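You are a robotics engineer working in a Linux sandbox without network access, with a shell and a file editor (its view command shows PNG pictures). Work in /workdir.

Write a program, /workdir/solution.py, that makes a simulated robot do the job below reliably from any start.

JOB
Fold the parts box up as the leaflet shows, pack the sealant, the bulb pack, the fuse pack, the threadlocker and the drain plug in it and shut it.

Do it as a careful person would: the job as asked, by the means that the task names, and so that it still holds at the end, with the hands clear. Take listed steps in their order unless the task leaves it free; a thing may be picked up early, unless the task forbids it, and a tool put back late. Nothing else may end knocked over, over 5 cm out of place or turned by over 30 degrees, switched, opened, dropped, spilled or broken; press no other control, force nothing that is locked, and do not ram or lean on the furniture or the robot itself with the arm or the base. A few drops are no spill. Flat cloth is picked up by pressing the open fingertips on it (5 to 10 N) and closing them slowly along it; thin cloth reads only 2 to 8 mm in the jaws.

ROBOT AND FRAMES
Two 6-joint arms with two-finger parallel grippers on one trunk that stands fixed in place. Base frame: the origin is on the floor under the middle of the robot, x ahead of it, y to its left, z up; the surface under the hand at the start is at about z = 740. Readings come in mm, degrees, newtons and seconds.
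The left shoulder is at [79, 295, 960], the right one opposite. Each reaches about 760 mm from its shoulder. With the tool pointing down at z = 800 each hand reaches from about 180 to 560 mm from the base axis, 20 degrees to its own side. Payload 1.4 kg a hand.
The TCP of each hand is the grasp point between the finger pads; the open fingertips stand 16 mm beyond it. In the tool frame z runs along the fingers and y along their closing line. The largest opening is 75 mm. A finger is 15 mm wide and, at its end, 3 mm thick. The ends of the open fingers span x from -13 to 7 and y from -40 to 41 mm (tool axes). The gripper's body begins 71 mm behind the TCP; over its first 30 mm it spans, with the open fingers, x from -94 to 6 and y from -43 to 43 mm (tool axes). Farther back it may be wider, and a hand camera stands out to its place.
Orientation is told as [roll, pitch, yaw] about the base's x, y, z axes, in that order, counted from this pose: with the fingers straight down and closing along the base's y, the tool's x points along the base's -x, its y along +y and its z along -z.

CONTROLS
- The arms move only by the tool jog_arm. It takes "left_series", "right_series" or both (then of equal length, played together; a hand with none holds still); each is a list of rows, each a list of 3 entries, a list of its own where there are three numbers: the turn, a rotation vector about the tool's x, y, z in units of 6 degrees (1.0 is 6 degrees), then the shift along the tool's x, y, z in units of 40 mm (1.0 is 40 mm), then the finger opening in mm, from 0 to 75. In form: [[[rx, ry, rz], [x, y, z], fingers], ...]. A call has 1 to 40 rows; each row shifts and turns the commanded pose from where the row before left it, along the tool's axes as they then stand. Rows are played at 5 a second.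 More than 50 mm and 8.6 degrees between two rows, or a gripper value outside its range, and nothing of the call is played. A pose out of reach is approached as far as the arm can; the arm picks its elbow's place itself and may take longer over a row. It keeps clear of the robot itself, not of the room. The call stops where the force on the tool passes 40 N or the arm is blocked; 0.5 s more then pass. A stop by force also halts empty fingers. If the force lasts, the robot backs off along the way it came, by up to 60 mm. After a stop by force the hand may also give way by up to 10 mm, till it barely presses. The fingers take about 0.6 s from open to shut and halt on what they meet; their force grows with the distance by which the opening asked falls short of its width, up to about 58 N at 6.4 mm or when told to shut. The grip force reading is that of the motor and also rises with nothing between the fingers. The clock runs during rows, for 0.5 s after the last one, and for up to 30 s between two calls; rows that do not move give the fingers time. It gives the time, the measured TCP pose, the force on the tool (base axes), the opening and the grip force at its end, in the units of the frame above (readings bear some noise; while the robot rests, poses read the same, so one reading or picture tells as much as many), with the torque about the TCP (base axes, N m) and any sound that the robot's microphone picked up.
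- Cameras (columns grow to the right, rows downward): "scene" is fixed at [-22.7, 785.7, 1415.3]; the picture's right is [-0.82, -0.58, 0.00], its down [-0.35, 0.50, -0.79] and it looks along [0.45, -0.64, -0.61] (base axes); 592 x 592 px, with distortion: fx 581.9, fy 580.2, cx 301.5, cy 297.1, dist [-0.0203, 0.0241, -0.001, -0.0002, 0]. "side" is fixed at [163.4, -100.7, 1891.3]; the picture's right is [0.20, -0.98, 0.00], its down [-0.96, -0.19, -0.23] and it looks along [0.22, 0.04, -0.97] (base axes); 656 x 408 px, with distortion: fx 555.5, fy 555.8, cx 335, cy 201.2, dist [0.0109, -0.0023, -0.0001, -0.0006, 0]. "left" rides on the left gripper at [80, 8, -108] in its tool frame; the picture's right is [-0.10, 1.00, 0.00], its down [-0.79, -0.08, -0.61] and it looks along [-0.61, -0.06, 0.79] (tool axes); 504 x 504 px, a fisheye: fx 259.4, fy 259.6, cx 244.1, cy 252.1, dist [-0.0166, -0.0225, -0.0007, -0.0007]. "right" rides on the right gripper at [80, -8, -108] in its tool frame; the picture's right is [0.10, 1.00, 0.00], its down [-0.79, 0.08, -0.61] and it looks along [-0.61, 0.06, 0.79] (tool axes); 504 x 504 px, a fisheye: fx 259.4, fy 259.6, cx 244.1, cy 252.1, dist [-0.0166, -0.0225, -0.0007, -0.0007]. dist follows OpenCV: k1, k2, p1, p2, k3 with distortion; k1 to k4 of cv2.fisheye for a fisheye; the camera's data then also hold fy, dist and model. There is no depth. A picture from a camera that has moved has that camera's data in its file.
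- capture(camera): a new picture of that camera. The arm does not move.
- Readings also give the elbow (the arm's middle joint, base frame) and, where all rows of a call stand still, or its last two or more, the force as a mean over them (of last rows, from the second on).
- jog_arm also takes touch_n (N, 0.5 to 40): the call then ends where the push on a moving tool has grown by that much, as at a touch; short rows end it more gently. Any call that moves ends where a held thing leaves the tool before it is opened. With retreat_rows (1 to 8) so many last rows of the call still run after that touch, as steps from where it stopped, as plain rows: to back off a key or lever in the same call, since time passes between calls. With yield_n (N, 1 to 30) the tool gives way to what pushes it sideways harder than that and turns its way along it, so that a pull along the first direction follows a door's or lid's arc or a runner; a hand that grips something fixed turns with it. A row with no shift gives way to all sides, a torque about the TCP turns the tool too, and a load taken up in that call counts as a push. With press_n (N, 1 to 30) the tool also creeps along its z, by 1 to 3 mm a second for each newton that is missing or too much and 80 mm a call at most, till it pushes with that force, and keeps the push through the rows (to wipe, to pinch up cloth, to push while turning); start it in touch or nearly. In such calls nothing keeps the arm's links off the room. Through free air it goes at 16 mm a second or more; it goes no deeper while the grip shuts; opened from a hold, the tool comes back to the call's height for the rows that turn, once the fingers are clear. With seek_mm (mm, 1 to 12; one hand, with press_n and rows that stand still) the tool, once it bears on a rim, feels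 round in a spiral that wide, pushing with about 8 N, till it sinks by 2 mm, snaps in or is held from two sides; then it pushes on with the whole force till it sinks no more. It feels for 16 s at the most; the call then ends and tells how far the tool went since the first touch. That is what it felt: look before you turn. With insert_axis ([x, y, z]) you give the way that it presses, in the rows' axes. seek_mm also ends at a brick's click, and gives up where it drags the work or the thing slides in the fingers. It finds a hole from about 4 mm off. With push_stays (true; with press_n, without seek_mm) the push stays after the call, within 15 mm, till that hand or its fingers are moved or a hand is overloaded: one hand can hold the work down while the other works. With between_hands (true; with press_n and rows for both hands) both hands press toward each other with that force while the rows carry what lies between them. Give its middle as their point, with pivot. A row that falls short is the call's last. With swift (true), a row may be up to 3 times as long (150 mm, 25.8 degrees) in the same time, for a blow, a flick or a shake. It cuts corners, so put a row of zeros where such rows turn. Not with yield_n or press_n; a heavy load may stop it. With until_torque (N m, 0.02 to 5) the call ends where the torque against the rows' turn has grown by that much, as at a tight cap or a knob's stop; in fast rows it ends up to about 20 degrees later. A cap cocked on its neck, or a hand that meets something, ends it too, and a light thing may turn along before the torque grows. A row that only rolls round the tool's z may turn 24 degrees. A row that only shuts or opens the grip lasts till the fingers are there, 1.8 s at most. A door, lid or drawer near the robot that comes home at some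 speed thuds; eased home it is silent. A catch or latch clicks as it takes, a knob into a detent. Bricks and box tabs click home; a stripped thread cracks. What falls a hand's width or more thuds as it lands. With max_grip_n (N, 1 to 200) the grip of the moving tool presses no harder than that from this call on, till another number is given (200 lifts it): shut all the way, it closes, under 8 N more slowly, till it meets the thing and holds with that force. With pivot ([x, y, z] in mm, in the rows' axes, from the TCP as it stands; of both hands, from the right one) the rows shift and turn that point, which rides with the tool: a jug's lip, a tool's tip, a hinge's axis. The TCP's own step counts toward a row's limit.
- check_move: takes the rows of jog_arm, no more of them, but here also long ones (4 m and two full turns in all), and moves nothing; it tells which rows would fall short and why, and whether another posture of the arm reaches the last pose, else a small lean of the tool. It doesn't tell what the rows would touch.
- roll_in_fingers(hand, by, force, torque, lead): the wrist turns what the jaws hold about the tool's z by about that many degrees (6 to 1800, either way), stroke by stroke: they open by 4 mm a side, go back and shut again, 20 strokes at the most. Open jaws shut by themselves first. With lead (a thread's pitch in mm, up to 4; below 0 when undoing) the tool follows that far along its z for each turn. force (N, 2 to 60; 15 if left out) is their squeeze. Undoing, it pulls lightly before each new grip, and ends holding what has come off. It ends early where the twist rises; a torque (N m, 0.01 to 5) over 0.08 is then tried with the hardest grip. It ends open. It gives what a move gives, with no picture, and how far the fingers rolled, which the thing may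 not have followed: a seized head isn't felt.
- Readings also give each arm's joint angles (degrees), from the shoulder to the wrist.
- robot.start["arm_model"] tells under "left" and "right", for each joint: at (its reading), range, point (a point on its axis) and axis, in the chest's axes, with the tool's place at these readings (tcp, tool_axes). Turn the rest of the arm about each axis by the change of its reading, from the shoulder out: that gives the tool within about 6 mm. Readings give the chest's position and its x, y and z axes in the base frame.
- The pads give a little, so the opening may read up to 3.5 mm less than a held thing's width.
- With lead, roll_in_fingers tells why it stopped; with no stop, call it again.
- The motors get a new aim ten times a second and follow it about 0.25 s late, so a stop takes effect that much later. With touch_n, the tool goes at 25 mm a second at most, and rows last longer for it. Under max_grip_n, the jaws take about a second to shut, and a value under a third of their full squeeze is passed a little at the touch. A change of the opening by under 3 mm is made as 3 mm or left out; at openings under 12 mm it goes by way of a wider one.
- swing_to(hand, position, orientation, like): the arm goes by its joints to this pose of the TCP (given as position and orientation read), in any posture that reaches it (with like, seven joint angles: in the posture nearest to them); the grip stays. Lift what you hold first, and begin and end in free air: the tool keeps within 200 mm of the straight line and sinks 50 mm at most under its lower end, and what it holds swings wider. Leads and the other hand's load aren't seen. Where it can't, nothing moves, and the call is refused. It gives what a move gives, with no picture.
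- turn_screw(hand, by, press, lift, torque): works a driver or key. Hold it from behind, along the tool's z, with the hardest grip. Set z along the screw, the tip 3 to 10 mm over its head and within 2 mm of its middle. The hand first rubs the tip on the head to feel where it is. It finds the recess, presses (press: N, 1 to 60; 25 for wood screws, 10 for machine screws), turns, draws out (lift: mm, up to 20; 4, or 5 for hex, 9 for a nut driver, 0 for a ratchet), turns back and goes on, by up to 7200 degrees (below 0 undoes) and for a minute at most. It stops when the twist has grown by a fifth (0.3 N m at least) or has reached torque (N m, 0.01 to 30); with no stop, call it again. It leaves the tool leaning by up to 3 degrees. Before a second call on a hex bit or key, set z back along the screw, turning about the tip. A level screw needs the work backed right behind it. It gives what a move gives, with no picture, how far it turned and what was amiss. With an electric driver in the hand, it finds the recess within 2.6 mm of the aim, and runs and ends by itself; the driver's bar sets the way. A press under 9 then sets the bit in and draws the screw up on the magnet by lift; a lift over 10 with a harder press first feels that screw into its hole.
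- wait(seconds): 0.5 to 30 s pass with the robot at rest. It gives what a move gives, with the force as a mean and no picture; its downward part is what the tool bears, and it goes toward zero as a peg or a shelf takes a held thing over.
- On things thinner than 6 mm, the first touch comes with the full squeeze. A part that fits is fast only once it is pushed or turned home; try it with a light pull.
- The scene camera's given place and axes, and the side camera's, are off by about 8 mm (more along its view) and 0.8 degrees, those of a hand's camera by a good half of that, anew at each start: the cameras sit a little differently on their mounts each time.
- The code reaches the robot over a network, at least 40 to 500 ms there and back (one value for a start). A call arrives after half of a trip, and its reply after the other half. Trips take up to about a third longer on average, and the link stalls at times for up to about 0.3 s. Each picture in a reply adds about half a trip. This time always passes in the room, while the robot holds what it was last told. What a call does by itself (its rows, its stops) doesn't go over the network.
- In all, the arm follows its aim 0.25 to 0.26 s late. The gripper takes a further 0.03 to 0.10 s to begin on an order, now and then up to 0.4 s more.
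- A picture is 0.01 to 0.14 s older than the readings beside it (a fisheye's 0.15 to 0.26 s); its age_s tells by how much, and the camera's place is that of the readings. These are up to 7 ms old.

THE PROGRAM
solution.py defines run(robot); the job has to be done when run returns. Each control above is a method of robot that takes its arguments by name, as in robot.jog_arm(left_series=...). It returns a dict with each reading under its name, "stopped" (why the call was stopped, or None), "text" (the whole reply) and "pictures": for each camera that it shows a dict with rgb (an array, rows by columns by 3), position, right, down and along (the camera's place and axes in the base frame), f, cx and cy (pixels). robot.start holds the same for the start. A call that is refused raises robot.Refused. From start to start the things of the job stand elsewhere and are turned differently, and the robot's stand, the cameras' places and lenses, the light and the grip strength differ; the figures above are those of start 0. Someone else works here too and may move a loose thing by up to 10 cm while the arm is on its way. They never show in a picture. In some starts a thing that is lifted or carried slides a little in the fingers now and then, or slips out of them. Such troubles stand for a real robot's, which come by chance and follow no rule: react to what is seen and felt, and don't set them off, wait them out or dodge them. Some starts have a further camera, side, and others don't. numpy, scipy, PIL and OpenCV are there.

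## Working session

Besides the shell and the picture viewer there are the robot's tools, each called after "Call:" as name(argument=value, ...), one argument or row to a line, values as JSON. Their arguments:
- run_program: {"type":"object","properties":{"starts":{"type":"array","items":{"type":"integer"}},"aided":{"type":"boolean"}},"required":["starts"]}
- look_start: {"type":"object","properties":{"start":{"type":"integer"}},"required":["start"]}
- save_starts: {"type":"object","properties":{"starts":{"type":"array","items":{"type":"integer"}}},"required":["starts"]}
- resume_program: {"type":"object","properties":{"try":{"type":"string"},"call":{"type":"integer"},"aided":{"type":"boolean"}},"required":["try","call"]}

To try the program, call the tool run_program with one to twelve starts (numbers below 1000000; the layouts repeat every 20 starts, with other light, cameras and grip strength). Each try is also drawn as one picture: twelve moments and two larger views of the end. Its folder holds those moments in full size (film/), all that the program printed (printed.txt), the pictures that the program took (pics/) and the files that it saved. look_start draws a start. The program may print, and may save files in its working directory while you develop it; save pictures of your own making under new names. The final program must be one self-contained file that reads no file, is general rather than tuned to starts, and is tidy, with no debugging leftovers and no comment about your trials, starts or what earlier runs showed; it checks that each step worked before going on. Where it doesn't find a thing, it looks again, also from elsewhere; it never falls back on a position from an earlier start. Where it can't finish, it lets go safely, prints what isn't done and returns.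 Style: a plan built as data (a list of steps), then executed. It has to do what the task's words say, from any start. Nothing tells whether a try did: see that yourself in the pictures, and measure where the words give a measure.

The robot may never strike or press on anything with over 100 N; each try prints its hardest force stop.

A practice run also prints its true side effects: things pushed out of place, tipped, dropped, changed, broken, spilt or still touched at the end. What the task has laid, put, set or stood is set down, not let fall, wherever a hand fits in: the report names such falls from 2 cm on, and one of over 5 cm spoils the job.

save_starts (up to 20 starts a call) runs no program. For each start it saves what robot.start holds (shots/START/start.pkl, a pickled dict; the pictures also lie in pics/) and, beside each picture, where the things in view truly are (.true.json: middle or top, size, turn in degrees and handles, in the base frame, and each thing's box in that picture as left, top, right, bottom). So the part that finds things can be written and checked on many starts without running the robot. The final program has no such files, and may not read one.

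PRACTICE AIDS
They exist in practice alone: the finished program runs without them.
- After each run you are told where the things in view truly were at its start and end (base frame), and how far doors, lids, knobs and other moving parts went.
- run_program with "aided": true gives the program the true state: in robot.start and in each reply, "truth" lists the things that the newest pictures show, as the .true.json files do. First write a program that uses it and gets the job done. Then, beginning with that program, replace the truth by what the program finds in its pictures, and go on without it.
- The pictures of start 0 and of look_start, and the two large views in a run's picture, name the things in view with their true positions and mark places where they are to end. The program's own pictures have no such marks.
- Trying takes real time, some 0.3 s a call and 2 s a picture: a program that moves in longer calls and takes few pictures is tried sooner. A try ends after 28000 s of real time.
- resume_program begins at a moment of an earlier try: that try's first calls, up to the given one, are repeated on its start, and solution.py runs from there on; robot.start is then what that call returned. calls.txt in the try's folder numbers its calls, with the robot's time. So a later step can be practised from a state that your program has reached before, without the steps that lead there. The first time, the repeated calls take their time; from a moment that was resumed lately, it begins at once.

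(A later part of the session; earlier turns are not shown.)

View /workdir/runs/075_start15/film.png

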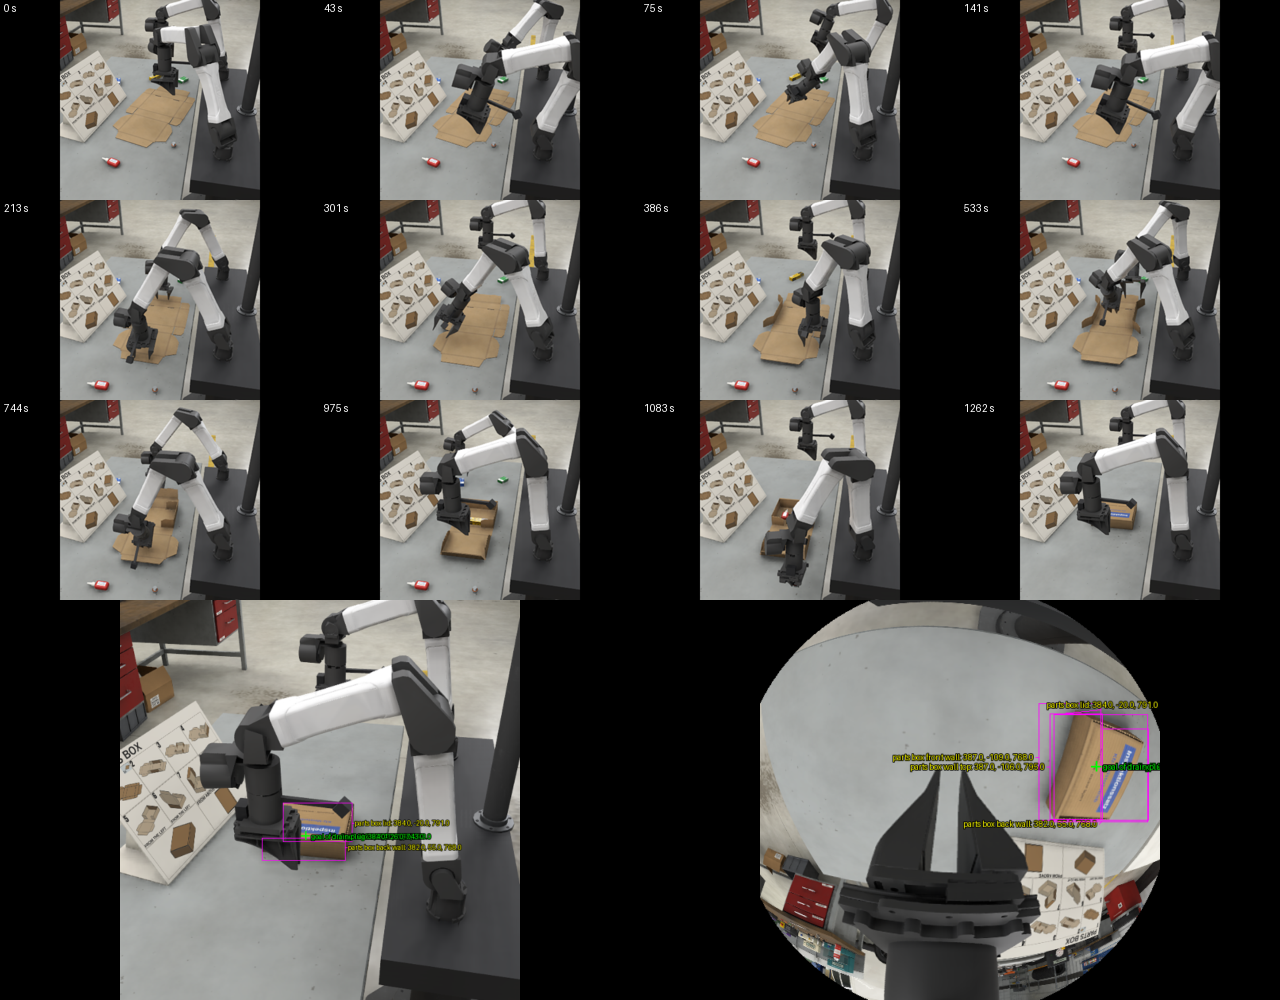

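```bash
cd /workdir && cat src/p2_box.py && sed -n 1,260p src/p3_vision.py
```

```text
# ---------------------------------------------------------------- the parts box
# Its frame lies on the table under the middle of the floor panel, with y toward the lid and x away
# from the robot. The frame is a mirrored one where the lid lies to the robot's right.

CARD = 2.8
Panel = namedtuple("Panel", "parent hinge outward length outline")


def both_halves(half):
    return half + [(-x, y) for x, y in reversed(half)]


def make_panels():
    panels = {}

    def add(name, parent, hinge, outward, length, outline):
        panels[name] = Panel(parent, vec(*hinge, CARD / 2), outward, length, np.array(outline, float))

    add("floor", None, (0, 0), Y, 0, both_halves([(101.5, -81.5), (101.5, 81.6)]))
    add("front wall", "floor", (0, -81.5), -Y, 52.9, both_halves([(102.7, -81.5), (102.7, -134.4)]))
    add("wall top", "front wall", (0, -134.4), -Y, 6.9, both_halves([(99.4, -134.4), (99.4, -141.3)]))
    add("inner wall", "wall top", (0, -141.3), -Y, 50.9, both_halves(
        [(99.4, -141.3), (95.5, -192.2), (71.5, -192.2), (71.5, -195.2), (38.5, -195.2), (38.5, -192.2)]))
    add("back wall", "floor", (0, 81.6), Y, 53.0, both_halves([(101.8, 81.6), (101.8, 134.6)]))
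    add("lid", "back wall", (0, 134.6), Y, 153.9, both_halves([(97.9, 134.6), (97.9, 288.0)]))
    add("flap", "lid", (0, 288.5), Y, 44.8, both_halves([(93.3, 288.5), (81.1, 333.3)]))
    for name, s in (("far", 1), ("near", -1)):
        add(f"{name} side", "floor", (101.5 * s, 0), X * s, 53.4,
            [(101.5 * s, -78.5), (154.9 * s, -78.5), (154.9 * s, 78.5), (101.5 * s, 78.5)])
        for end, e in (("front", -1), ("back", 1)):
            ear = [(104.8, 78.2), (153.1, 78.2), (153.1, 119), (143, 138.2), (104.8, 138.2)]
            add(f"{name} {end} ear", f"{name} side", (129 * s, 78.2 * e), Y * e, 60.0,
                [(x * s, y * e) for x, y in ear])
        wing = [(97, 141.2), (105.4, 142.9), (115.9, 149.5), (125.5, 160), (134.8, 175), (142.9, 190.9),
                (142.9, 265), (98.8, 282.1), (97, 282.1)]
        add(f"{name} wing", "lid", (97 * s, 228), X * s, 45.9, [(x * s, y) for x, y in wing])
    return panels


PANELS = make_panels()
HINGED = [name for name in PANELS if name not in ("floor", "wall top")]
FLAT = dict.fromkeys(HINGED, 0.0)
# The creases that are held fast once the inner wall's tabs are in their slots.
LOCKED = dict.fromkeys(["front wall", "far side", "near side", "far front ear", "near front ear"], 90.0) | {"inner wall": 180.0}


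def fold_axis(name):
    return np.cross(PANELS[name].outward, Z)


def panel_frames(angles):
    """For each panel, the move from its place in the flat blank to its place at these fold angles.

    The inner wall's angle counts from the front wall; the narrow wall top between them takes a share of it.
    """
    top = np.interp(angles["inner wall"], (20, 155, 180), (0, 95, 88))
    angles = angles | {"wall top": top, "inner wall": angles["inner wall"] - top}
    frames = {"floor": np.eye(4)}
    for name, panel in list(PANELS.items())[1:]:
        frames[name] = frames[panel.parent] @ about(panel.hinge, fold_axis(name), angles[name])
    return frames


def inside_outline(points, outline):
    """Which of the points (n, 2) lie within the outline."""
    a, b = outline, np.roll(outline, -1, axis=0)
    x, y = points[:, :1], points[:, 1:2]
    rise = np.where(b[:, 1] == a[:, 1], 1e-9, b[:, 1] - a[:, 1])
    crossed = ((a[:, 1] > y) != (b[:, 1] > y)) & (x < a[:, 0] + (y - a[:, 1]) * (b[:, 0] - a[:, 0]) / rise)
    return crossed.sum(axis=1) % 2 == 1


def gaps_to_panel(balls, name, pose):
    """Each ball's distance from one panel whose flat place is moved by `pose`."""
    local = apply(inverse(pose), balls[:, :3])
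    a = PANELS[name].outline
    edge = np.roll(a, -1, axis=0) - a
    offset = local[:, None, :2] - a
    along = np.clip((offset * edge).sum(axis=2) / (edge * edge).sum(axis=1), 0, 1)
    beside = np.linalg.norm(offset - along[..., None] * edge, axis=2).min(axis=1)
    beside[inside_outline(local[:, :2], a)] = 0
    return np.hypot(beside, np.maximum(0, abs(local[:, 2] - CARD / 2) - CARD / 2)) - balls[:, 3]


class Box:
    """What is known of the parts box: its frame and the angle of each crease."""

    def __init__(self, pose, angles=None):
        self.pose = pose
        self.angles = angles or dict(FLAT)

    @property
    def mirrored(self):
        return np.linalg.det(self.pose[:3, :3]) < 0

    def loose_creases(self):
        locked = LOCKED if self.angles | LOCKED == self.angles else ()
        return [name for name in HINGED if abs(self.angles[name]) > 5 and name not in locked]

    def frames(self):
        return self.pose @ np.array(list(panel_frames(self.angles).values()))

    def tool_pose(self, local):
        """A hand's pose in the box's frame, told in the base frame."""
        return self.pose @ local @ (MIRROR if self.mirrored else np.eye(4))

    def gap(self, balls):
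        return min(gaps_to_panel(balls, name, T).min() for name, T in zip(PANELS, self.frames()))


# ---------------------------------------------------------------- pictures

def camera_pose(picture):
    axes = np.array([picture["right"], picture["down"], picture["along"]], float).T
    return frame(Rotation.from_matrix(axes).as_matrix(), picture["position"])


def unit(vectors):
    return vectors / (np.linalg.norm(vectors, axis=-1, keepdims=True) + 1e-9)


def small_move(values, centre=np.zeros(3)):
    """A shift and a turn about `centre`, from six numbers."""
    R = turn(values[3:])
    return frame(R, centre - R @ centre + values[:3])


class View:
    """A picture, where it was taken from, and the balls of the robot that stand in its way."""

    def __init__(self, picture, pose, balls):
        self.lens, self.pose, self.eye = picture, pose, pose[:3, 3]
        self.balls = balls[np.linalg.norm(balls[:, :3] - self.eye, axis=1) > balls[:, 3] + 22]
        rgb = cv2.GaussianBlur(picture["rgb"].astype(np.float32), (0, 0), 0.6) + 8
        red, green, blue = np.log(rgb).transpose(2, 0, 1)
        self.light, self.warm, self.green = np.log(rgb.mean(axis=2)), red - blue, green - (red + blue) / 2

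    def pixels(self, points):
        x, y, z = np.moveaxis(apply(inverse(self.pose), points), -1, 0)
        k = self.lens["dist"]
        if self.lens["model"] == "fisheye":
            radius = np.hypot(x, y) + 1e-9
            angle = np.minimum(1.5, np.arctan2(radius, z))
            scale = angle * np.polyval([*k[3::-1], 1], angle ** 2) / radius
            u, v = x * scale, y * scale
        else:
            x, y = np.clip([x, y] / np.maximum(z, 1), -2, 2)
            square = x * x + y * y
            scale = np.polyval([k[4], k[1], k[0], 1], square)
            u = x * scale + 2 * k[2] * x * y + k[3] * (square + 2 * x * x)
            v = y * scale + 2 * k[3] * x * y + k[2] * (square + 2 * y * y)
        return np.stack([self.lens["f"] * u + self.lens["cx"], self.lens["fy"] * v + self.lens["cy"]], axis=-1)

    def shows(self, points):
        """Which of the points (n, 3) lie in the picture and are not hidden by the robot."""
        pixels, sight = self.pixels(points), points - self.eye
        far = np.linalg.norm(sight, axis=1)
        shown = ((pixels > 3) & (pixels < vec(*self.light.shape[::-1]) - 4)).all(axis=1)
        shown &= sight @ self.pose[:3, 2] > 0.47 * far
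        sight = sight / far[:, None]
        for *centre, radius in self.balls:
            along = sight @ (centre - self.eye)
            shown &= (along < 0) | (along > far + radius) | (norm(centre - self.eye) ** 2 - along ** 2 > (radius + 3) ** 2)
        for low, high in [CHEST_PLATE]:
            first, last = np.sort([(low - self.eye) / (sight + 1e-9), (high - self.eye) / (sight + 1e-9)], axis=0)
            shown &= np.maximum(0, first.max(axis=1)) > np.minimum(far, last.min(axis=1))
        return shown

    @staticmethod
    def values(image, pixels):
        flat = pixels.reshape(len(pixels), -1, 2).astype(np.float32)
        return cv2.remap(image, flat, None, cv2.INTER_LINEAR, borderMode=cv2.BORDER_REPLICATE).reshape(pixels.shape[:-1])


# ---------------------------------------------------------------- finding the box by its edges

# How an edge shows: card against grey, a dashed cut, card against card, the dark line of a flat crease.
OUTLINE, FLUTES, SHADE, CREASE = range(4)
PANEL_NAMES = list(PANELS)
Edges = namedtuple("Edges", "panel point along outward kind")


def rim_pieces(length=9.0):
    """Short pieces of every panel's rim: the panel, the panel joined on there or -1, the middle, the way out."""
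    pieces = []
    for index, (name, panel) in enumerate(PANELS.items()):
        kin = [other for other in PANELS if other == panel.parent or PANELS[other].parent == name]
        for a, b in zip(panel.outline, np.roll(panel.outline, -1, axis=0)):
            count, out = int(norm(b - a) / length), unit(vec(b[1] - a[1], a[0] - b[0]))
            out = -out if inside_outline(((a + b) / 2 + 0.5 * out)[None], panel.outline)[0] else out
            for point in (a + (b - a) * (k + 0.5) / count for k in range(count)):
                joined = [other for other in kin if inside_outline((point + out)[None], PANELS[other].outline)[0]]
                pieces.append((index, PANEL_NAMES.index(joined[0]) if joined else -1, *point, CARD / 2, *out, 0))
    pieces = np.array(pieces)
    return pieces[:, 0].astype(int), pieces[:, 1].astype(int), pieces[:, 2:5], pieces[:, 5:]


RIM_PANEL, RIM_JOINED, RIM_POINT, RIM_OUT = rim_pieces()


def placed(frames, panel, points, share=1.0):
    """Points (share 1) or directions (share 0) of panels, in the base frame."""
    return np.einsum("nij,nj->ni", frames[panel, :3, :3], points) + share * frames[panel, :3, 3]


def first_panel(frames, eye, points, skip=-1):
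    """The first panel on the line of sight through each point, or -1, and how far beyond the point it lies."""
    far = np.linalg.norm(points - eye, axis=1)
    found, beyond = np.full(len(points), -1), np.full(len(points), np.inf)
    for index, panel in enumerate(PANELS.values()):
        start = apply(inverse(frames[index]), eye)
        sight = (points - eye) @ frames[index, :3, :3]
        share = (CARD / 2 - start[2]) / (sight[:, 2] + 1e-9)
        hit = start[:2] + share[:, None] * sight[:, :2]
        near = (hit > panel.outline.min(axis=0)).all(axis=1) & (hit < panel.outline.max(axis=0)).all(axis=1)
        near = np.flatnonzero(near & (share > 0) & ((share - 1) * far < beyond) & (index != skip))
        near = near[inside_outline(hit[near], panel.outline)]
        found[near], beyond[near] = index, (share[near] - 1) * far[near]
    return found, beyond


def visible_edges(frames, view):
    """The pieces of rim that the view should show, with the way to the outside of each in the picture."""
    panel, joined, middle, out = RIM_PANEL, RIM_JOINED, RIM_POINT, RIM_OUT
    along = np.cross(Z, out)
    sight = view.eye - placed(frames, panel, middle)
    far = np.linalg.norm(sight, axis=1)
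    facing, above = ((sight * placed(frames, panel, axis, 0)).sum(axis=1) / far for axis in (out, 0 * out + Z))
    face = np.where((facing > 0) == (above > 0), -1, 1)[:, None] * Z
    rim = middle + face * CARD / 2
    across = unit(np.cross(sight, placed(frames, panel, along, 0)))
    across *= np.sign((across * placed(frames, panel, out + face, 0)).sum(axis=1))[:, None]
    points = placed(frames, panel, rim)
    beside, depth = first_panel(frames, view.eye, points + 3.5 * across, panel)
    clear = view.shows(points) & view.shows(points + 4 * across) & (apply(inverse(frames[0]), points)[:, 2] > -6)
    clear &= (first_panel(frames, view.eye, points - 2 * across, panel)[1] > -3) & (depth > -3)
    flat = (joined > panel) & ((frames[panel, :3, 2] * frames[joined, :3, 2]).sum(axis=1) > 0.9)
    kinds = {OUTLINE: beside < 0,
             FLUTES: (joined < 0) & (abs(out[:, 0]) > 0.7) & (facing > 0.45) & (far < 1.7 * view.lens["f"]),
             SHADE: (beside >= 0) & (beside != joined) & (depth > 8) & ((facing < 0.2) | (abs(out[:, 0]) < 0.7)),
             CREASE: flat & (above > 0.5) & (far < 1.2 * view.lens["f"])}
    picks = [np.flatnonzero(clear & kinds[kind]) for kind in kinds]
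    kind, pick = np.repeat(list(kinds), list(map(len, picks))), np.concatenate(picks)
    outward = unit(view.pixels(points[pick] + across[pick]) - view.pixels(points[pick]))
    point = np.choose(kind[:, None], [rim[pick], middle[pick], rim[pick], middle[pick] + Z * CARD / 2])
    return Edges(panel[pick], point, along[pick], outward, kind)


def edge_strength(frames, view, edges, reach):
    """How much the picture looks like each edge, from 0 to 1, at steps of half a pixel across it."""
    centres, along = placed(frames, edges.panel, edges.point), placed(frames, edges.panel, edges.along, 0)
    line = view.pixels(centres[:, None] + np.linspace(-3.6, 3.6, 5)[:, None] * along[:, None])
    offsets = np.arange(-2 * reach - 8, 2 * reach + 9) / 2
    pixels = line[:, :, None] + offsets[:, None] * edges.outward[:, None, None]
    warm, light = view.values(view.warm, pixels).mean(axis=1), view.values(view.light, pixels)
    shade, dashes = light.mean(axis=1), light.std(axis=1)

    def at(profile, *steps):
        return np.mean([np.roll(profile, -step, axis=1)[:, 8:-8] for step in steps], axis=0)

    strength = np.choose(edges.kind[:, None], [
        (at(warm, -3) - at(warm, 3)) / 0.3, (at(dashes, -1, 0, 1) - 0.02) / 0.1,
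        abs(at(shade, -3) - at(shade, 3)) / 0.4, (at(shade, -8, 8) - at(shade, -1, 1)) / 0.12])
    return offsets[8:-8], np.tanh(np.maximum(0, strength))


def edge_score(box, view, reach=2):
    """How many pieces of rim the picture bears out, less a toll for each that it should show."""
    frames = box.frames()
    edges = visible_edges(frames, view)
    if not len(edges.kind):
        return 0.0
    return float((edge_strength(frames, view, edges, reach)[1].max(axis=1) - 0.3).sum())


Fit = namedtuple("Fit", "box doubt scatter found share")


def fit_box(box, view, leeway, reaches=(14, 9, 6, 4, 3)):
    """Moves the box and its creases until its edges lie on those in the picture.

    `leeway` tells how far each of the six pose numbers ("pose") and each named crease may be off. The fit
    holds the moved box, each crease's remaining doubt, the pose's covariance, the count of edges found
    and their share of those sought.
    """
    names = [name for name in leeway if name != "pose"]
    spread = vec(*leeway["pose"], *(leeway[name] for name in names))
    centre = box.pose[:3, 3]

    def moved(values):
        changes = {name: box.angles[name] + change for name, change in zip(names, values[6:])}
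        return Box(small_move(values[:6], centre) @ box.pose, box.angles | changes)

    values = np.zeros(len(spread))
    for reach in reaches:
        frames = moved(values).frames()
        edges = visible_edges(frames, view)
        if (edges.kind < SHADE).sum() < 10:
            return Fit(box, dict(zip(names, spread[6:])), np.diag(spread[:6] ** 2), 0, 0.0)
        offsets, strength = edge_strength(frames, view, edges, reach)
        here = view.pixels(placed(frames, edges.panel, edges.point))
        slopes = np.array([((view.pixels(placed(moved(values + 0.1 * step).frames(), edges.panel, edges.point)) - here)
                            * edges.outward).sum(axis=1) / 0.1 for step in np.eye(len(values))]).T
        inner = strength[:, 1:-1]
        peaks = np.where((inner >= strength[:, :-2]) & (inner > strength[:, 2:]) & (inner > 0.25), inner, 0)
        change, rows = np.zeros(len(values)), np.arange(len(peaks))
        for width in np.geomspace(reach, max(0.7, reach / 5), 8):
            off = offsets[1:-1] - (slopes @ change)[:, None]
            best = (peaks ** 2 / (1 + (off / width) ** 2)).argmax(axis=1)
            miss = off[rows, best]
            weight = peaks[rows, best] ** 2 / (1 + (miss / width) ** 2) ** 2 * np.where(edges.kind < SHADE, 1, 0.4)
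            weight /= max(1.5, width) ** 2
            normal = slopes.T @ (slopes * weight[:, None]) + np.diag(spread ** -2.0)
            change += np.linalg.solve(normal, slopes.T @ (weight * miss) - (values + change) / spread ** 2)
        values += change
    found = (peaks[rows, best] > 0) & (abs(miss) < 1.6)
    scatter = np.linalg.inv(normal)
    doubt = dict(zip(names, np.sqrt(np.diag(scatter))[6:]))
    return Fit(moved(values), doubt, scatter[:6, :6], int(found.sum()), float(found[edges.kind < SHADE].mean()))


def search_crease(box, view, name, low, high):
    """The angle of one crease that the picture bears out best."""
    angles = np.arange(low, high + 1, 2.5)
    scores = [edge_score(Box(box.pose, box.angles | {name: angle}), view) for angle in angles]
    return float(angles[np.argmax(scores)])


def fit_creases(box, view, state):
    """Fits the box to a view. `state` has, for each crease that has changed, its angle or the bounds of that."""
    box = Box(box.pose, box.angles | {name: np.mean(angles) for name, angles in state.items()})
    sought = [name for name in state if np.ndim(state[name])]
    leeway = {name: 3 for name in box.loose_creases() if name not in state} | dict.fromkeys(sought, 15)
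    leeway["pose"] = (12, 12, 1.5, 0.4, 0.4, 2.5)
    box = fit_box(box, view, leeway).box
    for name in sought * min(2, len(sought)):
        box.angles[name] = search_crease(box, view, name, *state[name])
    return fit_box(box, view, leeway, (5, 4, 3))


# ---------------------------------------------------------------- the table seen from above

Ground = namedtuple("Ground", "shown light warm green")


class Grid:
    """Points of the table at even steps, from `low` to `high`."""

    def __init__(self, low, high, step):
        self.step = step
        x, y = np.meshgrid(*(np.arange(a, b, step) for a, b in zip(low, high)), indexing="ij")
        self.points = np.dstack([x, y, np.full(x.shape, TABLE)])

    def laid(self, view, height=0.0):
        """The view laid onto the grid, at that height over the table."""
        points = self.points + height * Z
        shown = view.shows(points.reshape(-1, 3)).reshape(points.shape[:2]) & (unit(points - view.eye)[..., 2] < -0.25)
        pixels = view.pixels(points)
        return Ground(shown, *(view.values(image, pixels) for image in (view.light, view.warm, view.green)))

    def ground(self, view, height=0.0):
        """The same, with the bare table's shade and colour taken out."""
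        shown, *layers = self.laid(view, height)
        return Ground(shown, *(layer - bare for layer, bare in zip(layers, table_colour(view))))

    def stamp(self, shapes, half):
        """A picture of convex shapes (points from the middle, and a value), each drawn over those before."""
        count = int(half / self.step)
        picture = np.zeros((2 * count + 1, 2 * count + 1), np.float32)
        for points, value in shapes:
```

```bash
cd /workdir/dev && cat lg.py re1.py && sed -n '/^\[26\]/,$p' ../runs/075_start5/notes.txt | cut -c1-150 | head -12 && python lg.py 075_start5 470 490 pics
```

```text
"""lg.py run lo hi : jog calls;  lg.py run lo hi pics [W]: pictures with fitted edges"""
from dj import *
from vt import draw,sheet
def load2(run):
    d=sorted(glob.glob('/workdir/runs/'+run) or glob.glob('/workdir/runs/'+run+'*'))[-1];base,log=pickle.load(open(d+'/log2.pkl','rb'));return {base+i:e for i,e in enumerate(log) if i}
def arms_of(k,r=None):
    out={}
    for h,x in k['extra']['arms'].items():
        a=Arm.__new__(Arm);a.name=h;a.side=SIDE[h];a.__dict__.update(x);a.usual=joints_for(a.side,frame(FINGERS_DOWN,(345,295*a.side,935)))[0];a.set_errors(x['errors']);out[h]=a
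        if r and h+'_position' in r: a.note(r)
    return out
def view_at(e):
    n,k,r=e;A=arms_of(k);a=A[k['camera']];p=dict(r['pictures'][a.name]);p['rgb']=cv2.imdecode(p['rgb'],1)
    a.read=joints_for(a.side,camera_pose(p)@inverse(a.told_camera))[0]
    return view_of(Shot(a,p,{x:(x.read,x.width) for x in A.values()}))
def truth_box(e):
    T=Box(e[1]['extra']['box'].pose,dict(e[1]['extra']['box'].angles));T.angles.update(truth_into(T,e[2].get('truth',[])));return T
if __name__=='__main__':
    L=load2(sys.argv[1]);lo,hi=int(sys.argv[2]),int(sys.argv[3]);ims=[]
    for i in range(lo,hi+1):
        if i not in L: continue
        n,k,r=L[i]
        if len(sys.argv)>4:
            if n=='capture' and k['camera'] in SIDE:
                W=int(sys.argv[5]) if len(sys.argv)>5 else 400;v=view_at(L[i])
                if sys.argv[4]=='raw':
                    m=cv2.resize(v.lens['rgb'][::-1,::-1,::-1],(W,W),interpolation=cv2.INTER_CUBIC).copy();cv2.putText(m,str(i),(5,18),0,.6,(0,255,255),2);ims.append(m)
                else: ims.append(draw(v,k.get('after') or k['extra']['box'],W,str(i)))
        elif n=='jog_arm':
            A=arms_of(k,r);B=inverse(k['extra']['box'].pose)
            for h,a in A.items():
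                if h+'_series' in k:
                    T=B@a.pose;f=apply(T,[fingertip(1,a.width),fingertip(-1,a.width)]);m=apply(T,fingertip())-apply(B@a.aim,fingertip())
                    print(i,k['at'],h[0],len(k[h+'_series']),np.round(f[0],1),np.round(f[1],1),'miss',r1(m),'F',r1(B[:3,:3]@a.force),'w',a.width,r[h+'_finger_force'],(r['stopped'] or '')[:60],[str(v)[:90] for q,v in r.items() if 'reach' in q] or '',r.get('heard',''))
        elif n=='capture':
            T=Box(k['extra']['box'].pose);g=truth_into(T,r.get('truth',[]));print(i,'cap',k['camera'][0],'true',r1(T.pose[:2,3]),r1(heading(T.pose)),'est',np.round(k.get('after',k['extra']['box']).pose[:3,3],1),{short(n):r1(v) for n,v in g.items() if abs(v)>2})
    if ims: sheet(ims,min(len(ims),1600//ims[0].shape[0]))
"""re1.py run STATES calls... : redo sees_box on logged pictures"""
from lg import *
import time
def redo(L,i,states=None,truthful=False):
    n,k,r=L[i];b=Bench.__new__(Bench);B=k['before'];A=dict(B.angles)
    b.box=Box(B.pose,A);T=Box(B.pose);got=truth_into(T,r.get('truth',[]));states=states or k['states'];spans={n for s in states for n,v in s.items() if np.ndim(v)}
    if truthful: A.update({n:v for n,v in got.items() if n not in spans and n not in LOCKED});b.box.pose=T.pose
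    t=time.time();v=view_at(L[i]);F=[fit_creases(b.box,v,s) for s in states];ok=b.sees_box(v,states)
    print(i,ok,[(r1(edge_score(f.box,v)),round(f.share,2)) for f in F],r1(b.box.pose[:2,3]-T.pose[:2,3]),*[f"{short(n)}{b.box.angles[n]:.0f}({got.get(n,999):.0f})" for n in spans])
if __name__=='__main__':
    L=load2(sys.argv[1])
    for i in map(int,sys.argv[3:]): redo(L,i,eval(sys.argv[2]))
[26] @456 t1105 lift the lid [383, -31] 0
  #471 ok 115/0.77 e [-2, 3] BW16
[27] @471 t1142 fold up the back wall [380, -24] 0
  #477 ok 79/0.62 e [2, -7] BW32 lid39(10)~4
[28] @477 t1163 tuck the lid in [384, -34] 1
  #487 ok 79/0.66 e [-1, -9]
   STOP 514 shut_lid:1599 stopped in row 3 (left hand): the force on the tool passed its limit at 40 N (the readings are from after the stop); the com
  ! While trying to tuck the lid in: a move was cut short: stopped in row 3 (left hand): the force on the tool passed its limit at 40 N (the readings 
     scores [74, 44]
  #518 ok 119/0.84 BW88 lid74(75) flap88(66)
     scores [-5, 59]
  #520 ok 114/0.90 BW75~6 lid56(56)~5
```

View /workdir/v/m.png

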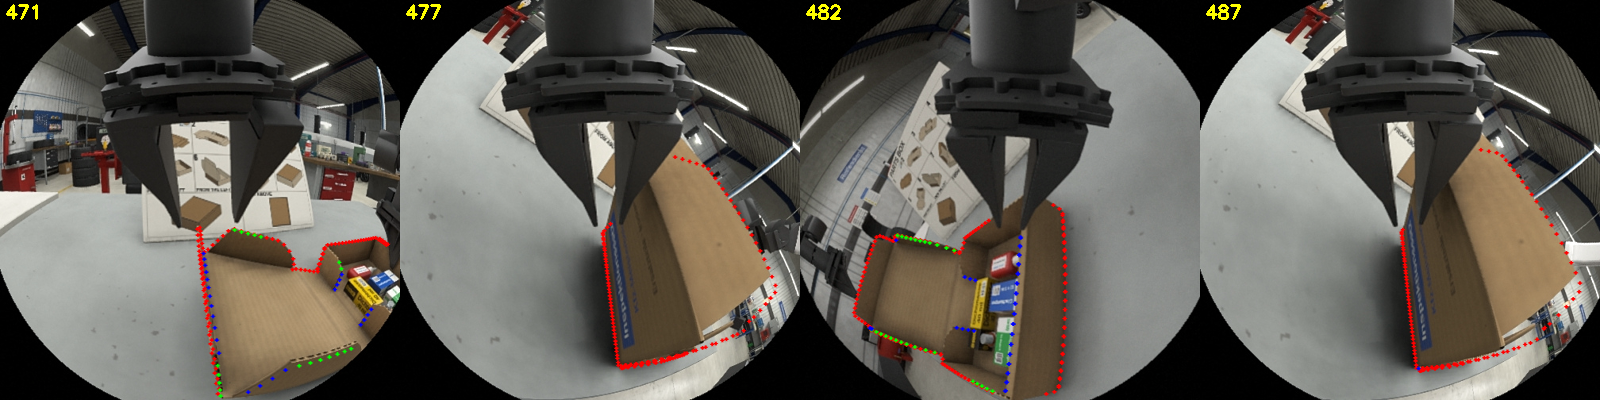

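```bash
cd /workdir/dev && python lg.py 075_start5 489 514 | cut -c1-130; grep '^\[2[6-9]' ../runs/075_start15/notes.txt;  python lg.py 075_start15 470 497 | cut -c1-130
```

```text
489 shut_lid:1593 l 18 [-11.1  25.7 135.4] [-10.9  15.6 145.3] miss [-1, 5, -17] F [-4, 6, 0] w 14.2 0.1   
490 shut_lid:1594 l 5 [-12.1   7.8 127.2] [-12.   -2.7 137. ] miss [3, 3, -13] F [-3, 5, 0] w 14.4 0.4   
491 shut_lid:1595 l 5 [-14.7   2.6 121.4] [-26.8 -42.5 159. ] miss [1, 6, -15] F [-3, 5, 1] w 60.0 0.3   
492 shut_lid:1595 l 1 [-15.   -3.1 129.7] [-27.6 -46.8 168.9] miss [0, 1, -6] F [1, 0, 0] w 60.0 1.1   
493 shut_lid:1595 l 1 [-16.4  -7.3 138.1] [-29.8 -50.3 177.7] miss [-2, -2, 2] F [2, 0, -1] w 60.0 0.3   
494 shut_lid:1595 l 5 [-15.6  -7.5 137.1] [-22.3 -62.5 159.9] miss [0, -5, 5] F [-3, 4, 2] w 59.9 0.0   
495 shut_lid:1595 l 1 [-12.9  -5.3 135.7] [-20.2 -60.5 157.8] miss [2, -3, 3] F [-4, 4, -1] w 59.9 0.0   
496 shut_lid:1595 l 1 [-15.4  -0.8 130.1] [-22.4 -56.4 151.2] miss [0, 1, -3] F [3, -5, 2] w 59.9 0.1   
497 shut_lid:1595 l 2 [-16.4   2.  131.3] [-20.5 -56.5 144.2] miss [-1, 2, 0] F [-2, 3, 1] w 60.0 0.3   
498 shut_lid:1598 l 2 [-16.4   6.5 126.8] [-17.8 -47.  130.6] miss [-1, 8, -1] F [-6, 6, 0] w 53.6 0.6   
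499 shut_lid:1598 l 1 [-15.7   3.6 125.1] [-17.  -49.6 128.9] miss [-1, 5, -3] F [0, -2, 1] w 53.4 0.3   
500 shut_lid:1598 l 1 [-16.    1.1 123.7] [-17.5 -52.3 128.2] miss [-1, 3, -4] F [6, -8, 2] w 53.6 1.0   
501 shut_lid:1598 l 3 [-16.2   4.1 120.9] [-16.7 -43.8 120.8] miss [-1, 8, 1] F [-4, 4, 1] w 47.9 0.4   
502 shut_lid:1598 l 1 [-16.2   1.2 118. ] [-16.6 -46.7 118. ] miss [-1, 5, -1] F [-5, 5, 1] w 47.9 1.5   
503 shut_lid:1598 l 1 [-16.3   0.6 117.6] [-16.8 -47.5 117.6] miss [-1, 4, -2] F [0, -3, 2] w 48.1 1.4   
504 shut_lid:1598 l 4 [-16.1  -3.1 102.6] [-15.2 -58.3 100.9] miss [-1, 1, 0] F [-3, 5, 1] w 55.3 0.3   
505 shut_lid:1598 l 4 [-13.7  -0.5  91.6] [-12.2 -65.7  86.9] miss [1, -1, 4] F [-5, 6, 1] w 65.4 0.5   
506 shut_lid:1598 l 1 [-13.5  -0.6  91.5] [-11.6 -65.9  87.1] miss [2, -1, 4] F [4, -9, 6] w 65.4 0.3   
507 shut_lid:1598 l 1 [-13.7  -0.6  91. ] [-12.  -65.8  86.4] miss [1, -1, 3] F [-1, 0, 6] w 65.4 0.3   
508 shut_lid:1598 l 4 [-13.4   0.5  90.3] [-10.2 -70.7  80.2] miss [1, -2, 15] F [-4, 6, 8] w 72.0 1.9   
509 shut_lid:1598 l 1 [-13.3   0.4  89.3] [-10.  -70.8  79.2] miss [2, -2, 14] F [1, -4, 14] w 72.0 2.3   
510 shut_lid:1598 l 1 [-13.3   0.5  88.4] [ -9.9 -71.4  78.7] miss [2, -3, 13] F [2, -6, 19] w 72.6 3.2   
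511 shut_lid:1599 l 7 [-15.5  -2.9  88.2] [-22.3 -73.3 113. ] miss [0, -4, 15] F [-3, 6, 22] w 74.9 0.1   
512 shut_lid:1599 l 1 [-15.3  -1.9  85.6] [-22.2 -72.5 109.9] miss [0, -4, 12] F [-7, 10, 28] w 74.9 0.0   
513 shut_lid:1599 l 1 [-15.8  -1.6  82.4] [-23.1 -72.5 105.6] miss [-1, -3, 8] F [-11, 13, 29] w 74.9 0.0   
514 shut_lid:1599 l 3 [-15.5  -0.8  90.3] [-23.1 -71.8 113. ] miss [-1, -1, 26] F [-1, 0, 3] w 74.9 0.0 stopped in row 3 (left han
[26] @435 t1098 lift the lid [384, -37] 1
[27] @450 t1136 fold up the back wall [383, -29] 1
[28] @456 t1159 tuck the lid in [384, -26] 1
[29] @495 t1223 press the lid home [387, -26] 1
470 shut_lid:1595 l 5 [-14.4   2.5 123.3] [-26.1 -42.1 161.5] miss [1, 7, -13] F [-3, 5, -1] w 59.9 0.9   
471 shut_lid:1595 l 1 [-14.9  -3.7 129.7] [-27.6 -47.5 168.6] miss [0, 1, -6] F [-2, 2, -3] w 59.9 0.0   
472 shut_lid:1595 l 1 [-15.   -6.2 138.8] [-28.2 -49.  178.5] miss [0, -1, 3] F [3, 0, 0] w 59.8 0.0   
473 shut_lid:1595 l 5 [-15.3  -7.3 136.7] [-22.2 -62.4 159. ] miss [0, -5, 4] F [-4, 4, 0] w 59.8 0.0   
474 shut_lid:1595 l 1 [-15.3  -5.1 132.2] [-22.3 -60.3 154.1] miss [0, -3, -1] F [3, -3, 2] w 59.8 0.3   
475 shut_lid:1595 l 1 [-13.8  -2.8 133.8] [-20.7 -58.2 155.4] miss [1, -1, 1] F [2, -1, 0] w 59.8 0.0   
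476 shut_lid:1595 l 2 [-16.4  -3.7 134.3] [-21.1 -61.6 148.7] miss [-2, -3, 3] F [-5, 6, 0] w 59.9 0.2   
477 shut_lid:1595 l 1 [-15.7  -1.8 132.6] [-20.  -60.  146.3] miss [-1, -2, 1] F [-4, 5, 0] w 59.9 0.7   
478 shut_lid:1598 l 2 [-18.5   5.4 126.7] [-20.3 -48.  130.8] miss [-4, 7, -1] F [-5, 5, 2] w 53.6 1.3   
479 shut_lid:1598 l 1 [-18.6   2.9 123.7] [-20.  -50.4 127.7] miss [-3, 4, -4] F [-4, 4, 1] w 53.5 1.2   
480 shut_lid:1598 l 1 [-17.9   1.9 125.2] [-19.5 -51.4 129.4] miss [-3, 3, -3] F [0, -1, -1] w 53.5 0.9   
481 shut_lid:1598 l 3 [-18.3   1.4 122.7] [-19.  -47.4 123. ] miss [-4, 4, 3] F [-5, 4, 1] w 48.8 1.6   
482 shut_lid:1598 l 1 [-16.7  -0.8 118.4] [-17.4 -49.6 119. ] miss [-2, 2, -1] F [0, -4, 6] w 48.8 1.9   
483 shut_lid:1598 l 4 [-15.8  -2.  107.3] [-15.1 -57.3 104.8] miss [-1, 2, 4] F [-1, -3, 2] w 55.3 2.1   
484 shut_lid:1598 l 1 [-15.6  -4.9 101.8] [-15.  -60.1 100.2] miss [-1, -1, -1] F [-1, -6, 6] w 55.3 1.4   
485 shut_lid:1598 l 4 [-15.5  -2.6  87.9] [-14.2 -66.5  83.4] miss [-1, -3, 0] F [-5, 1, 3] w 64.1 1.1   
486 shut_lid:1598 l 4 [-15.8   0.1  74.4] [-12.4 -70.6  64.3] miss [-1, -3, -1] F [-4, 1, 2] w 71.5 1.8   
487 shut_lid:1598 l 1 [-15.5   0.3  74.4] [-12.3 -70.5  64.1] miss [-1, -2, -1] F [-4, 0, 3] w 71.6 1.1   
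488 shut_lid:1599 l 7 [-8.7  1.9 68.1] [-14.4 -69.6  89.9] miss [7, 0, -7] F [2, -4, 1] w 74.9 0.0   
489 shut_lid:1599 l 1 [-14.1   6.   68.6] [-20.5 -65.6  89.7] miss [1, 4, -6] F [1, -3, 0] w 74.9 0.0   
490 shut_lid:1599 l 1 [-13.9   2.5  74.1] [-21.1 -68.8  95.9] miss [1, 0, -1] F [2, -2, -3] w 74.9 0.1   
491 shut_lid:1599 l 3 [-12.6  -2.7  66.6] [-19.9 -73.7  89.3] miss [2, -3, 2] F [0, 0, 2] w 74.9 0.0   
492 shut_lid:1599 l 1 [-12.8  -2.5  66.8] [-20.3 -73.5  89.3] miss [2, -3, 2] F [3, -3, 1] w 74.9 0.0   
493 shut_lid:1599 l 1 [-12.9  -2.5  66.3] [-20.4 -73.5  88.8] miss [2, -3, 2] F [2, -1, 3] w 74.9 0.1   
494 shut_lid:1600 l 10 [-11.7 -53.  112.6] [-11.7 -74.8 112.1] miss [-2, 2, -10] F [-2, 6, 0] w 21.8 0.1   
495 cap l true [384, -29] 1 est [386.7 -25.6 737.1] {'FFE': 90, 'flap': 90, 'FW': 90, 'IW': 180, 'lid': 88, 'FWi': 98, 'NFE': 90, 
496 free_front:1338 r 13 [  40.6 -132.8   64. ] [  40.7 -140.7   52.6] miss [1, 2, -2] F [-7, 3, 2] w 13.9 0.1   
497 go_to:1097 r 18 [ -63.3 -293.8  195.6] [ -63.5 -307.7  195.5] miss [-2, 3, -4] F [4, 0, 1] w 13.9 0.0   
```

```bash
cd /workdir && sed -n 260,400p src/p3_vision.py; cat dev/inbox.py; grep -h -A4 'pack the' runs/075_start{10,15,3,5}/notes.txt | grep -v '^--' | cut -c1-70 | head -70
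```

```text
        for points, value in shapes:
            corners = np.int32(16 * (points[:, 1::-1] / self.step + count))
            cv2.fillConvexPoly(picture, cv2.convexHull(corners), value, shift=4)
        return picture

    def best_match(self, pose, yaws, score_of):
        """Turns and shifts a pose to where `score_of` (a turned pose, to a score for each grid point) is highest."""
        best = -np.inf, pose
        for yaw in yaws:
            turned = about(pose[:3, 3], Z, yaw) @ pose
            score = score_of(turned)
            if score.max() > best[0]:
                best = score.max(), frame(turned[:3, :3], self.points[np.unravel_index(score.argmax(), score.shape)])
        return best


WHOLE_TABLE = Grid((120, -690), (840, 690), 3.0)
FAR_TABLE = Grid((170, -690), (840, 690), 3.0)
SURE_TABLE = Grid((300, -520), (700, 520), 12.0)


def table_colour(view):
    shown, *layers = SURE_TABLE.laid(view)
    if shown.sum() < 20:
        return 0, 0, 0
    warm, far = abs(layers[1]), np.linalg.norm(SURE_TABLE.points - view.eye, axis=2)
    grey = shown & (warm <= np.percentile(warm[shown], 15) + 0.08)
    return [np.median(layer[grey & (far <= np.median(far[grey]))]) for layer in layers]


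def matched(evidence, stamp):
    return cv2.filter2D(np.float32(evidence), -1, np.float32(stamp), borderType=cv2.BORDER_CONSTANT)


def shadow_of(points, view):
    """Where the lines of sight through the points meet the table."""
    sight = points - view.eye
    return view.eye + sight * ((TABLE - view.eye[2]) / np.minimum(sight[:, 2:], -20))


def corners_of(low, high):
    return np.array([[x, y, z] for x in (low[0], high[0]) for y in (low[1], high[1]) for z in (low[2], high[2])], float)


def search_box(box, views, yaws):
    """The place on the table where the box's outline best covers what has the card's colour in the views."""
    grounds = [WHOLE_TABLE.ground(view) for view in views]
    cards = [np.where((g.warm > 0.25) & (g.warm < 1.0) & (abs(g.green) < 0.2), 1, -1) * g.shown for g in grounds]

    def score_of(pose):
        panels = [apply(T, np.pad(panel.outline, ((0, 0), (0, 1))))
                  for panel, T in zip(PANELS.values(), Box(pose, box.angles).frames())]
        stamps = [WHOLE_TABLE.stamp([(shadow_of(points, view) - pose[:3, 3], 1) for points in panels], 375) for view in views]
        return sum(map(matched, cards, stamps))

    return Box(WHOLE_TABLE.best_match(box.pose, yaws, score_of)[1], box.angles)


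def middle_of(grounds, layer):
    """The median of one layer over the views that show each point."""
    stack = np.ma.array([layer(ground) for ground in grounds], mask=[~ground.shown for ground in grounds])
    return np.ma.median(stack, axis=0).filled(0)


def outlined(pose, near, far, half):
    return apply(pose, corners_of((near, -half, 0), (far, half, 0)))


STAND_HALF, STAND_LEAN, STAND_LENGTH = 212.0, 26.0, 305.0


def find_stand(views):
    """The middle of the front edge of the leaflet's white stand, or None."""
    grounds = [WHOLE_TABLE.ground(view) for view in views]
    pale = np.clip(middle_of(grounds, lambda g: np.where(g.warm < 0.25, g.light + g.warm, 0)), -0.1, 0.3)

    def score_of(pose):
        shapes = [(outlined(pose, -12, 18, STAND_HALF + 25), -1), (outlined(pose, 1.5, 18, STAND_HALF), 1)]
        stamp = WHOLE_TABLE.stamp(shapes, 250)
        score = matched(pale, np.where(stamp > 0, 1 / (stamp > 0).sum(), stamp / (stamp < 0).sum()))
        return score * (WHOLE_TABLE.points[..., 0] > 400)

    score, pose = WHOLE_TABLE.best_match(np.eye(4), np.arange(-35, 36, 1.0), score_of)
    return pose if score > 0.09 else None


def find_table_edge(views):
    """The x of the table's near edge, where the warmer floor begins; 0 if it does not show."""
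    grid = Grid((147, -500), (348, 500), 3.0)
    warm = middle_of([grid.ground(view) for view in views], lambda g: g.warm)
    step = np.median(warm[:-2] - warm[2:], axis=1)
    return grid.points[step.argmax() + 1, 0, 0] if step.max() > 0.02 else 0.0


# ---------------------------------------------------------------- the things to pack

# `hue` is the main colour as (warm, green). Each shape has its corners and what it shows of that hue
# and of brightness, from -1 to 1. `grip` is where along its length the thing is taken.
Kind = namedtuple("Kind", "length width height hue shapes grip")


def slab(near, far, half, low, high):
    return corners_of((near, -half, low), (far, half, high))


def drum(radius, low, high):
    return np.array([[*(radius * vec(*cos_sin(angle))), z] for angle in range(0, 360, 30) for z in (low, high)])


def carton(length, width, height, hue, band):
    x, y = length / 2, width / 2
    return Kind(length, width, height, hue, [
        (slab(-x - 7, x + 7, y + 7, 0, height), -1, 0), (slab(-x, x, y, 0, height), 0.4, 0),
        (slab(-x, -0.4 * x, y, height, height), -0.5, band), (slab(-0.4 * x, x, y, height, height), 1, 0)], 0)


KINDS = {
    "sealant": carton(105, 30, 22, (0.95, 0.36), -0.6),
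    "bulb pack": carton(70, 36, 23, (-0.94, -0.06), 1),
    "fuse pack": carton(60, 40, 18, (-0.19, 0.64), 1),
    "threadlocker": Kind(83, 32, 20, (0.94, -0.44), [
        (slab(-48, 16, 23, 2, 18), -1, 0), (slab(9, 38, 4.5, 8, 14), -0.5, 1.5), (slab(-41, 9, 15, 4, 17), 1, 0),
        (slab(-34, 0, 10, 20, 20), -0.3, 0.5)], -16),
    "drain plug": Kind(20, 20, 23, (0.4, -0.08), [
        (drum(17, 0, 20), -0.3, 0), (drum(10, 0, 9), 0, -0.5), (drum(10.5, 10.5, 11.5), 1.5, 0), (drum(6.5, 12, 23), -0.3, 0),
        (drum(6.5, 23, 23), -0.3, 0.7)], 0)}


def hue_share(kind, ground):
    """How much of the thing's own colour each point of the ground has, from 0 to 1."""
    warm, green = np.array(kind.hue) / norm(kind.hue) ** 2
    along, across = ground.warm * warm + ground.green * green, ground.warm * green - ground.green * warm
    return np.clip(1.8 * (along - 2.5 * abs(across)), 0, 1)


def fit_thing(kind, views, near, yaw=None):
    """How well the thing fits near that point (and heading, if one is given), from 0 to 1, and its pose there."""
    views = sorted((view for view in views if view.shows(near[None])[0]), key=lambda view: norm(view.eye - near))[:3]
    if not views:
        return 0.0, None
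    half = kind.length / 2 + 60
from lg import *
def test(run,pairs,W=400):
    L=load2(run);ims=[]
    for i,name in pairs:
        v=view_at(L[i]);k=L[i][1];P=k['extra']['things'][name];t={x['name']:x for x in L[i][2]['truth']}.get(name)
        here=P[:3,3];q,pose=search_thing(KINDS[name],[v],Grid(here[:2]-150,here[:2]+150,2.5))
        q2,p2=fit_thing(KINDS[name],[v],apply(P,-KINDS[name].grip*X))
        print(i,name,'true',t and (t['centre'][:2],t['yaw']),'thought',r1(apply(P,-KINDS[name].grip*X)[:2]),'search',round(q,2),pose is not None and r1(pose[:2,3]),'fit',round(q2,2),p2 is not None and (r1(p2[:2,3]),r1(heading(p2))))
        ims.append(cv2.resize(v.lens['rgb'][::-1,::-1,::-1][170:470,100:400],(W,W),interpolation=cv2.INTER_CUBIC))
    sheet(ims,4)
if __name__=='__main__': test('072',list(zip((386,399,412,433,446),KINDS))[1:])
[21] @337 t909 pack the sealant [382, -30] -1
  #341 seal 0.72 at [426, -408] e[30, 6] 0
[22] @352 t946 pack the bulb pack [381, -28] -1
  #354 bulb 0.81 at [554, -452] e[2, -4] 0
[23] @365 t976 pack the fuse pack [381, -27] -1
  #367 fuse 0.65 at [705, -472] e[3, -4] 1
  #372 fuse 0.80 at [560, -423] e[0, -2] 0
  #374 fuse 0.80 at [562, -420] e[2, 1] 0
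[24] @384 t1033 pack the threadlocker [381, -28] -1
  #387 thre 0.71 at [527, 430] e[-1, 4] -1
[25] @398 t1068 pack the drain plug [381, -33] -1
  #400 drai 0.88 at [672, 332] e[2, 3] 0
[26] @411 t1098 lift the lid [381, -32] -1
  #425 ok 111/0.79 BW16
[27] @425 t1137 fold up the back wall [380, -27] -1
[21] @360 t906 pack the sealant [381, -36] 1
  #364 seal 0.66 at [464, -461] e[-4, -3] 0
[22] @375 t945 pack the bulb pack [382, -34] 1
  #377 bulb 0.57 at [692, -344] e[-1, -4] -1
  #382 bulb 0.56 at [540, -368] e[-5, -5] -1
  #384 bulb 0.60 at [545, -361] e[0, 2] -1
[23] @395 t999 pack the fuse pack [382, -33] 1
  #397 fuse 0.69 at [286, -446] e[-6, -4] -0
[24] @408 t1031 pack the threadlocker [382, -32] 1
  #411 thre 0.69 at [483, 433] e[-1, 4] 2
  #422 ok 130/0.85 e [0, -4]
[25] @422 t1064 pack the drain plug [382, -38] 0
  #424 drai 0.79 at [285, 416] e[-2, 5] 0
  #435 ok 130/0.85 e [0, -4]
[26] @435 t1098 lift the lid [384, -37] 1
  #450 ok 144/0.94 BW15
[21] @355 t914 pack the sealant [381, -28] 2
  #359 seal 0.82 at [564, -514] e[1, -4] 1
[22] @371 t955 pack the bulb pack [381, -25] 2
  #373 bulb 0.52 at [398, -454] e[-2, -2] -0
[23] @384 t985 pack the fuse pack [379, -24] 2
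  #387 fuse 0.73 at [686, -388] e[2, 0] 1
  #392 fuse 0.84 at [540, -372] e[2, -2] 8
  #394 fuse 0.81 at [536, -369] e[-2, 1] 0
[24] @404 t1042 pack the threadlocker [380, -24] 2
  #407 thre 0.60 at [451, 429] e[-1, 2] -2
[25] @418 t1076 pack the drain plug [380, -28] 1
  #420 drai 0.83 at [553, 414] e[0, 3] 0
[26] @431 t1106 lift the lid [380, -27] 1
  #445 ok 165/0.94 BW15
[27] @445 t1144 fold up the back wall [382, -24] 1
[21] @355 t857 pack the sealant [383, -30] 0
  #359 seal 0.60 at [753, -246] e[5, -4] -0
  #364 seal 0.68 at [607, -301] e[2, -1] -0
  #367 seal 0.59 at [606, -299] e[1, 1] -0
[22] @377 t918 pack the bulb pack [383, -26] 0
  #379 bulb 0.54 at [455, -386] e[-1, -4] 1
  #389 ok 146/0.91 e [-1, 4]
[23] @389 t944 pack the fuse pack [381, -25] 0
  #391 fuse 0.75 at [656, -156] e[4, -4] 1
  #401 fuse 0.76 at [558, -386] e[1, -5] 2
  #403 fuse 0.77 at [555, -385] e[-2, -4] 2
[24] @413 t993 pack the threadlocker [383, -26] 0
  #416 thre 0.55 at [728, 465] e[0, 3] -6
  #421 thre 0.64 at [624, 474] e[2, -2] -2
  #423 thre 0.70 at [623, 479] e[0, 3] -4
  #428 thre 0.59 at [494, 420] e[1, 2] -3
[25] @442 t1074 pack the drain plug [383, -31] 0
  #444 drai 0.80 at [469, 392] e[-1, 2] 0
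  #446 drai 0.71 at [470, 390] e[0, 0] 0
[26] @456 t1105 lift the lid [383, -31] 0
  #471 ok 115/0.77 e [-2, 3] BW16
```

```bash
cd /workdir && sed -n 400,440p src/p3_vision.py; cd dev; cat > cr.py <<'E'
"""cr.py W run:call ... : centre crops of hand pictures"""
from lg import *
C={}
def L_(run):
    if run not in C: C[run]=load2(run)
    return C[run]
if __name__=='__main__':
    W=int(sys.argv[1]);ims=[]
    for a in sys.argv[2:]:
        run,i,*full=a.split(':');L=L_(run);i=int(i)
        while L[i][0]!='capture': i+=1
        im=view_at(L[i]).lens['rgb'][::-1,::-1,::-1]
        m=cv2.resize(im if full else im[170:470,100:400],(W,W),interpolation=cv2.INTER_CUBIC).copy();cv2.putText(m,f'{run[-7:]}:{i}',(5,18),0,.6,(0,255,255),2);ims.append(m)
    sheet(ims,1600//W)
E
python cr.py 400 075_start10:341 075_start10:352 075_start15:364 075_start15:375 075_start15:395 075_start15:408 075_start15:422 075_start15:435
```

```text
    half = kind.length / 2 + 60
    grid = Grid(near[:2] - half - 25, near[:2] + half + 25, 1.0 if kind.length < 30 else 1.5)
    grounds = [grid.ground(view) for view in views]
    layers = [(g.shown * (2 * hue_share(kind, g) - 1), g.shown * np.clip(g.light / 0.3, -1, 1)) for g in grounds]
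    close = np.linalg.norm(grid.points[..., :2] - near[:2], axis=2) < 14 + kind.length / 5 * (yaw is None)

    def score_of(pose):
        score, best, bare = 0, 0, 0
        for view, (hue, light) in zip(views, layers):
            cast = [(shadow_of(apply(pose, corners), view) - pose[:3, 3], *rest) for corners, *rest in kind.shapes]
            hues, lights = (grid.stamp([(shape[0], shape[k]) for shape in cast], half) for k in (1, 2))
            score += matched(hue, hues) + matched(light, lights)
            best, bare = best + abs(hues).sum() + abs(lights).sum(), bare - hues.sum()
        return (score - bare) / (best - bare) * close

    pose = frame(rz(yaw or 0), (*near[:2], TABLE))
    if kind.length > kind.width and yaw is None:
        pose = grid.best_match(pose, range(0, 360, 15), score_of)[1]
    return grid.best_match(pose, range(-10, 11, 2) if kind.length > kind.width else [0], score_of)


def search_thing(kind, views, grid, taken=(), tries=5):
    """The best fit of a thing among the spots of the grid that have its colour and none of it round them."""
    share = middle_of([grid.ground(view, 0.55 * kind.height) for view in views], lambda g: hue_share(kind, g))
    outer = kind.length / 2 + 14
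    stamp = grid.stamp([(drum(outer + 12, 0, 0), -1), (drum(outer, 0, 0), 0), (drum(0.6 * kind.width, 0, 0), 1)], outer + 15)
    score = matched(share, np.where(stamp > 0, 1 / (stamp > 0).sum(), 3 * stamp / (stamp < 0).sum()))
    for middle, radius in taken:
        score[np.linalg.norm(grid.points - middle, axis=2) < radius] = 0
    best = 0.0, None
    for _ in range(tries):
        if score.max() < 0.02 or best[0] > 0.55:
            break
        spot = grid.points[np.unravel_index(score.argmax(), score.shape)]
        score[np.linalg.norm(grid.points - spot, axis=2) < outer] = 0
        best = max(best, fit_thing(kind, views, spot + Z * kind.height / 2), key=lambda fit: fit[0])
    return best
```

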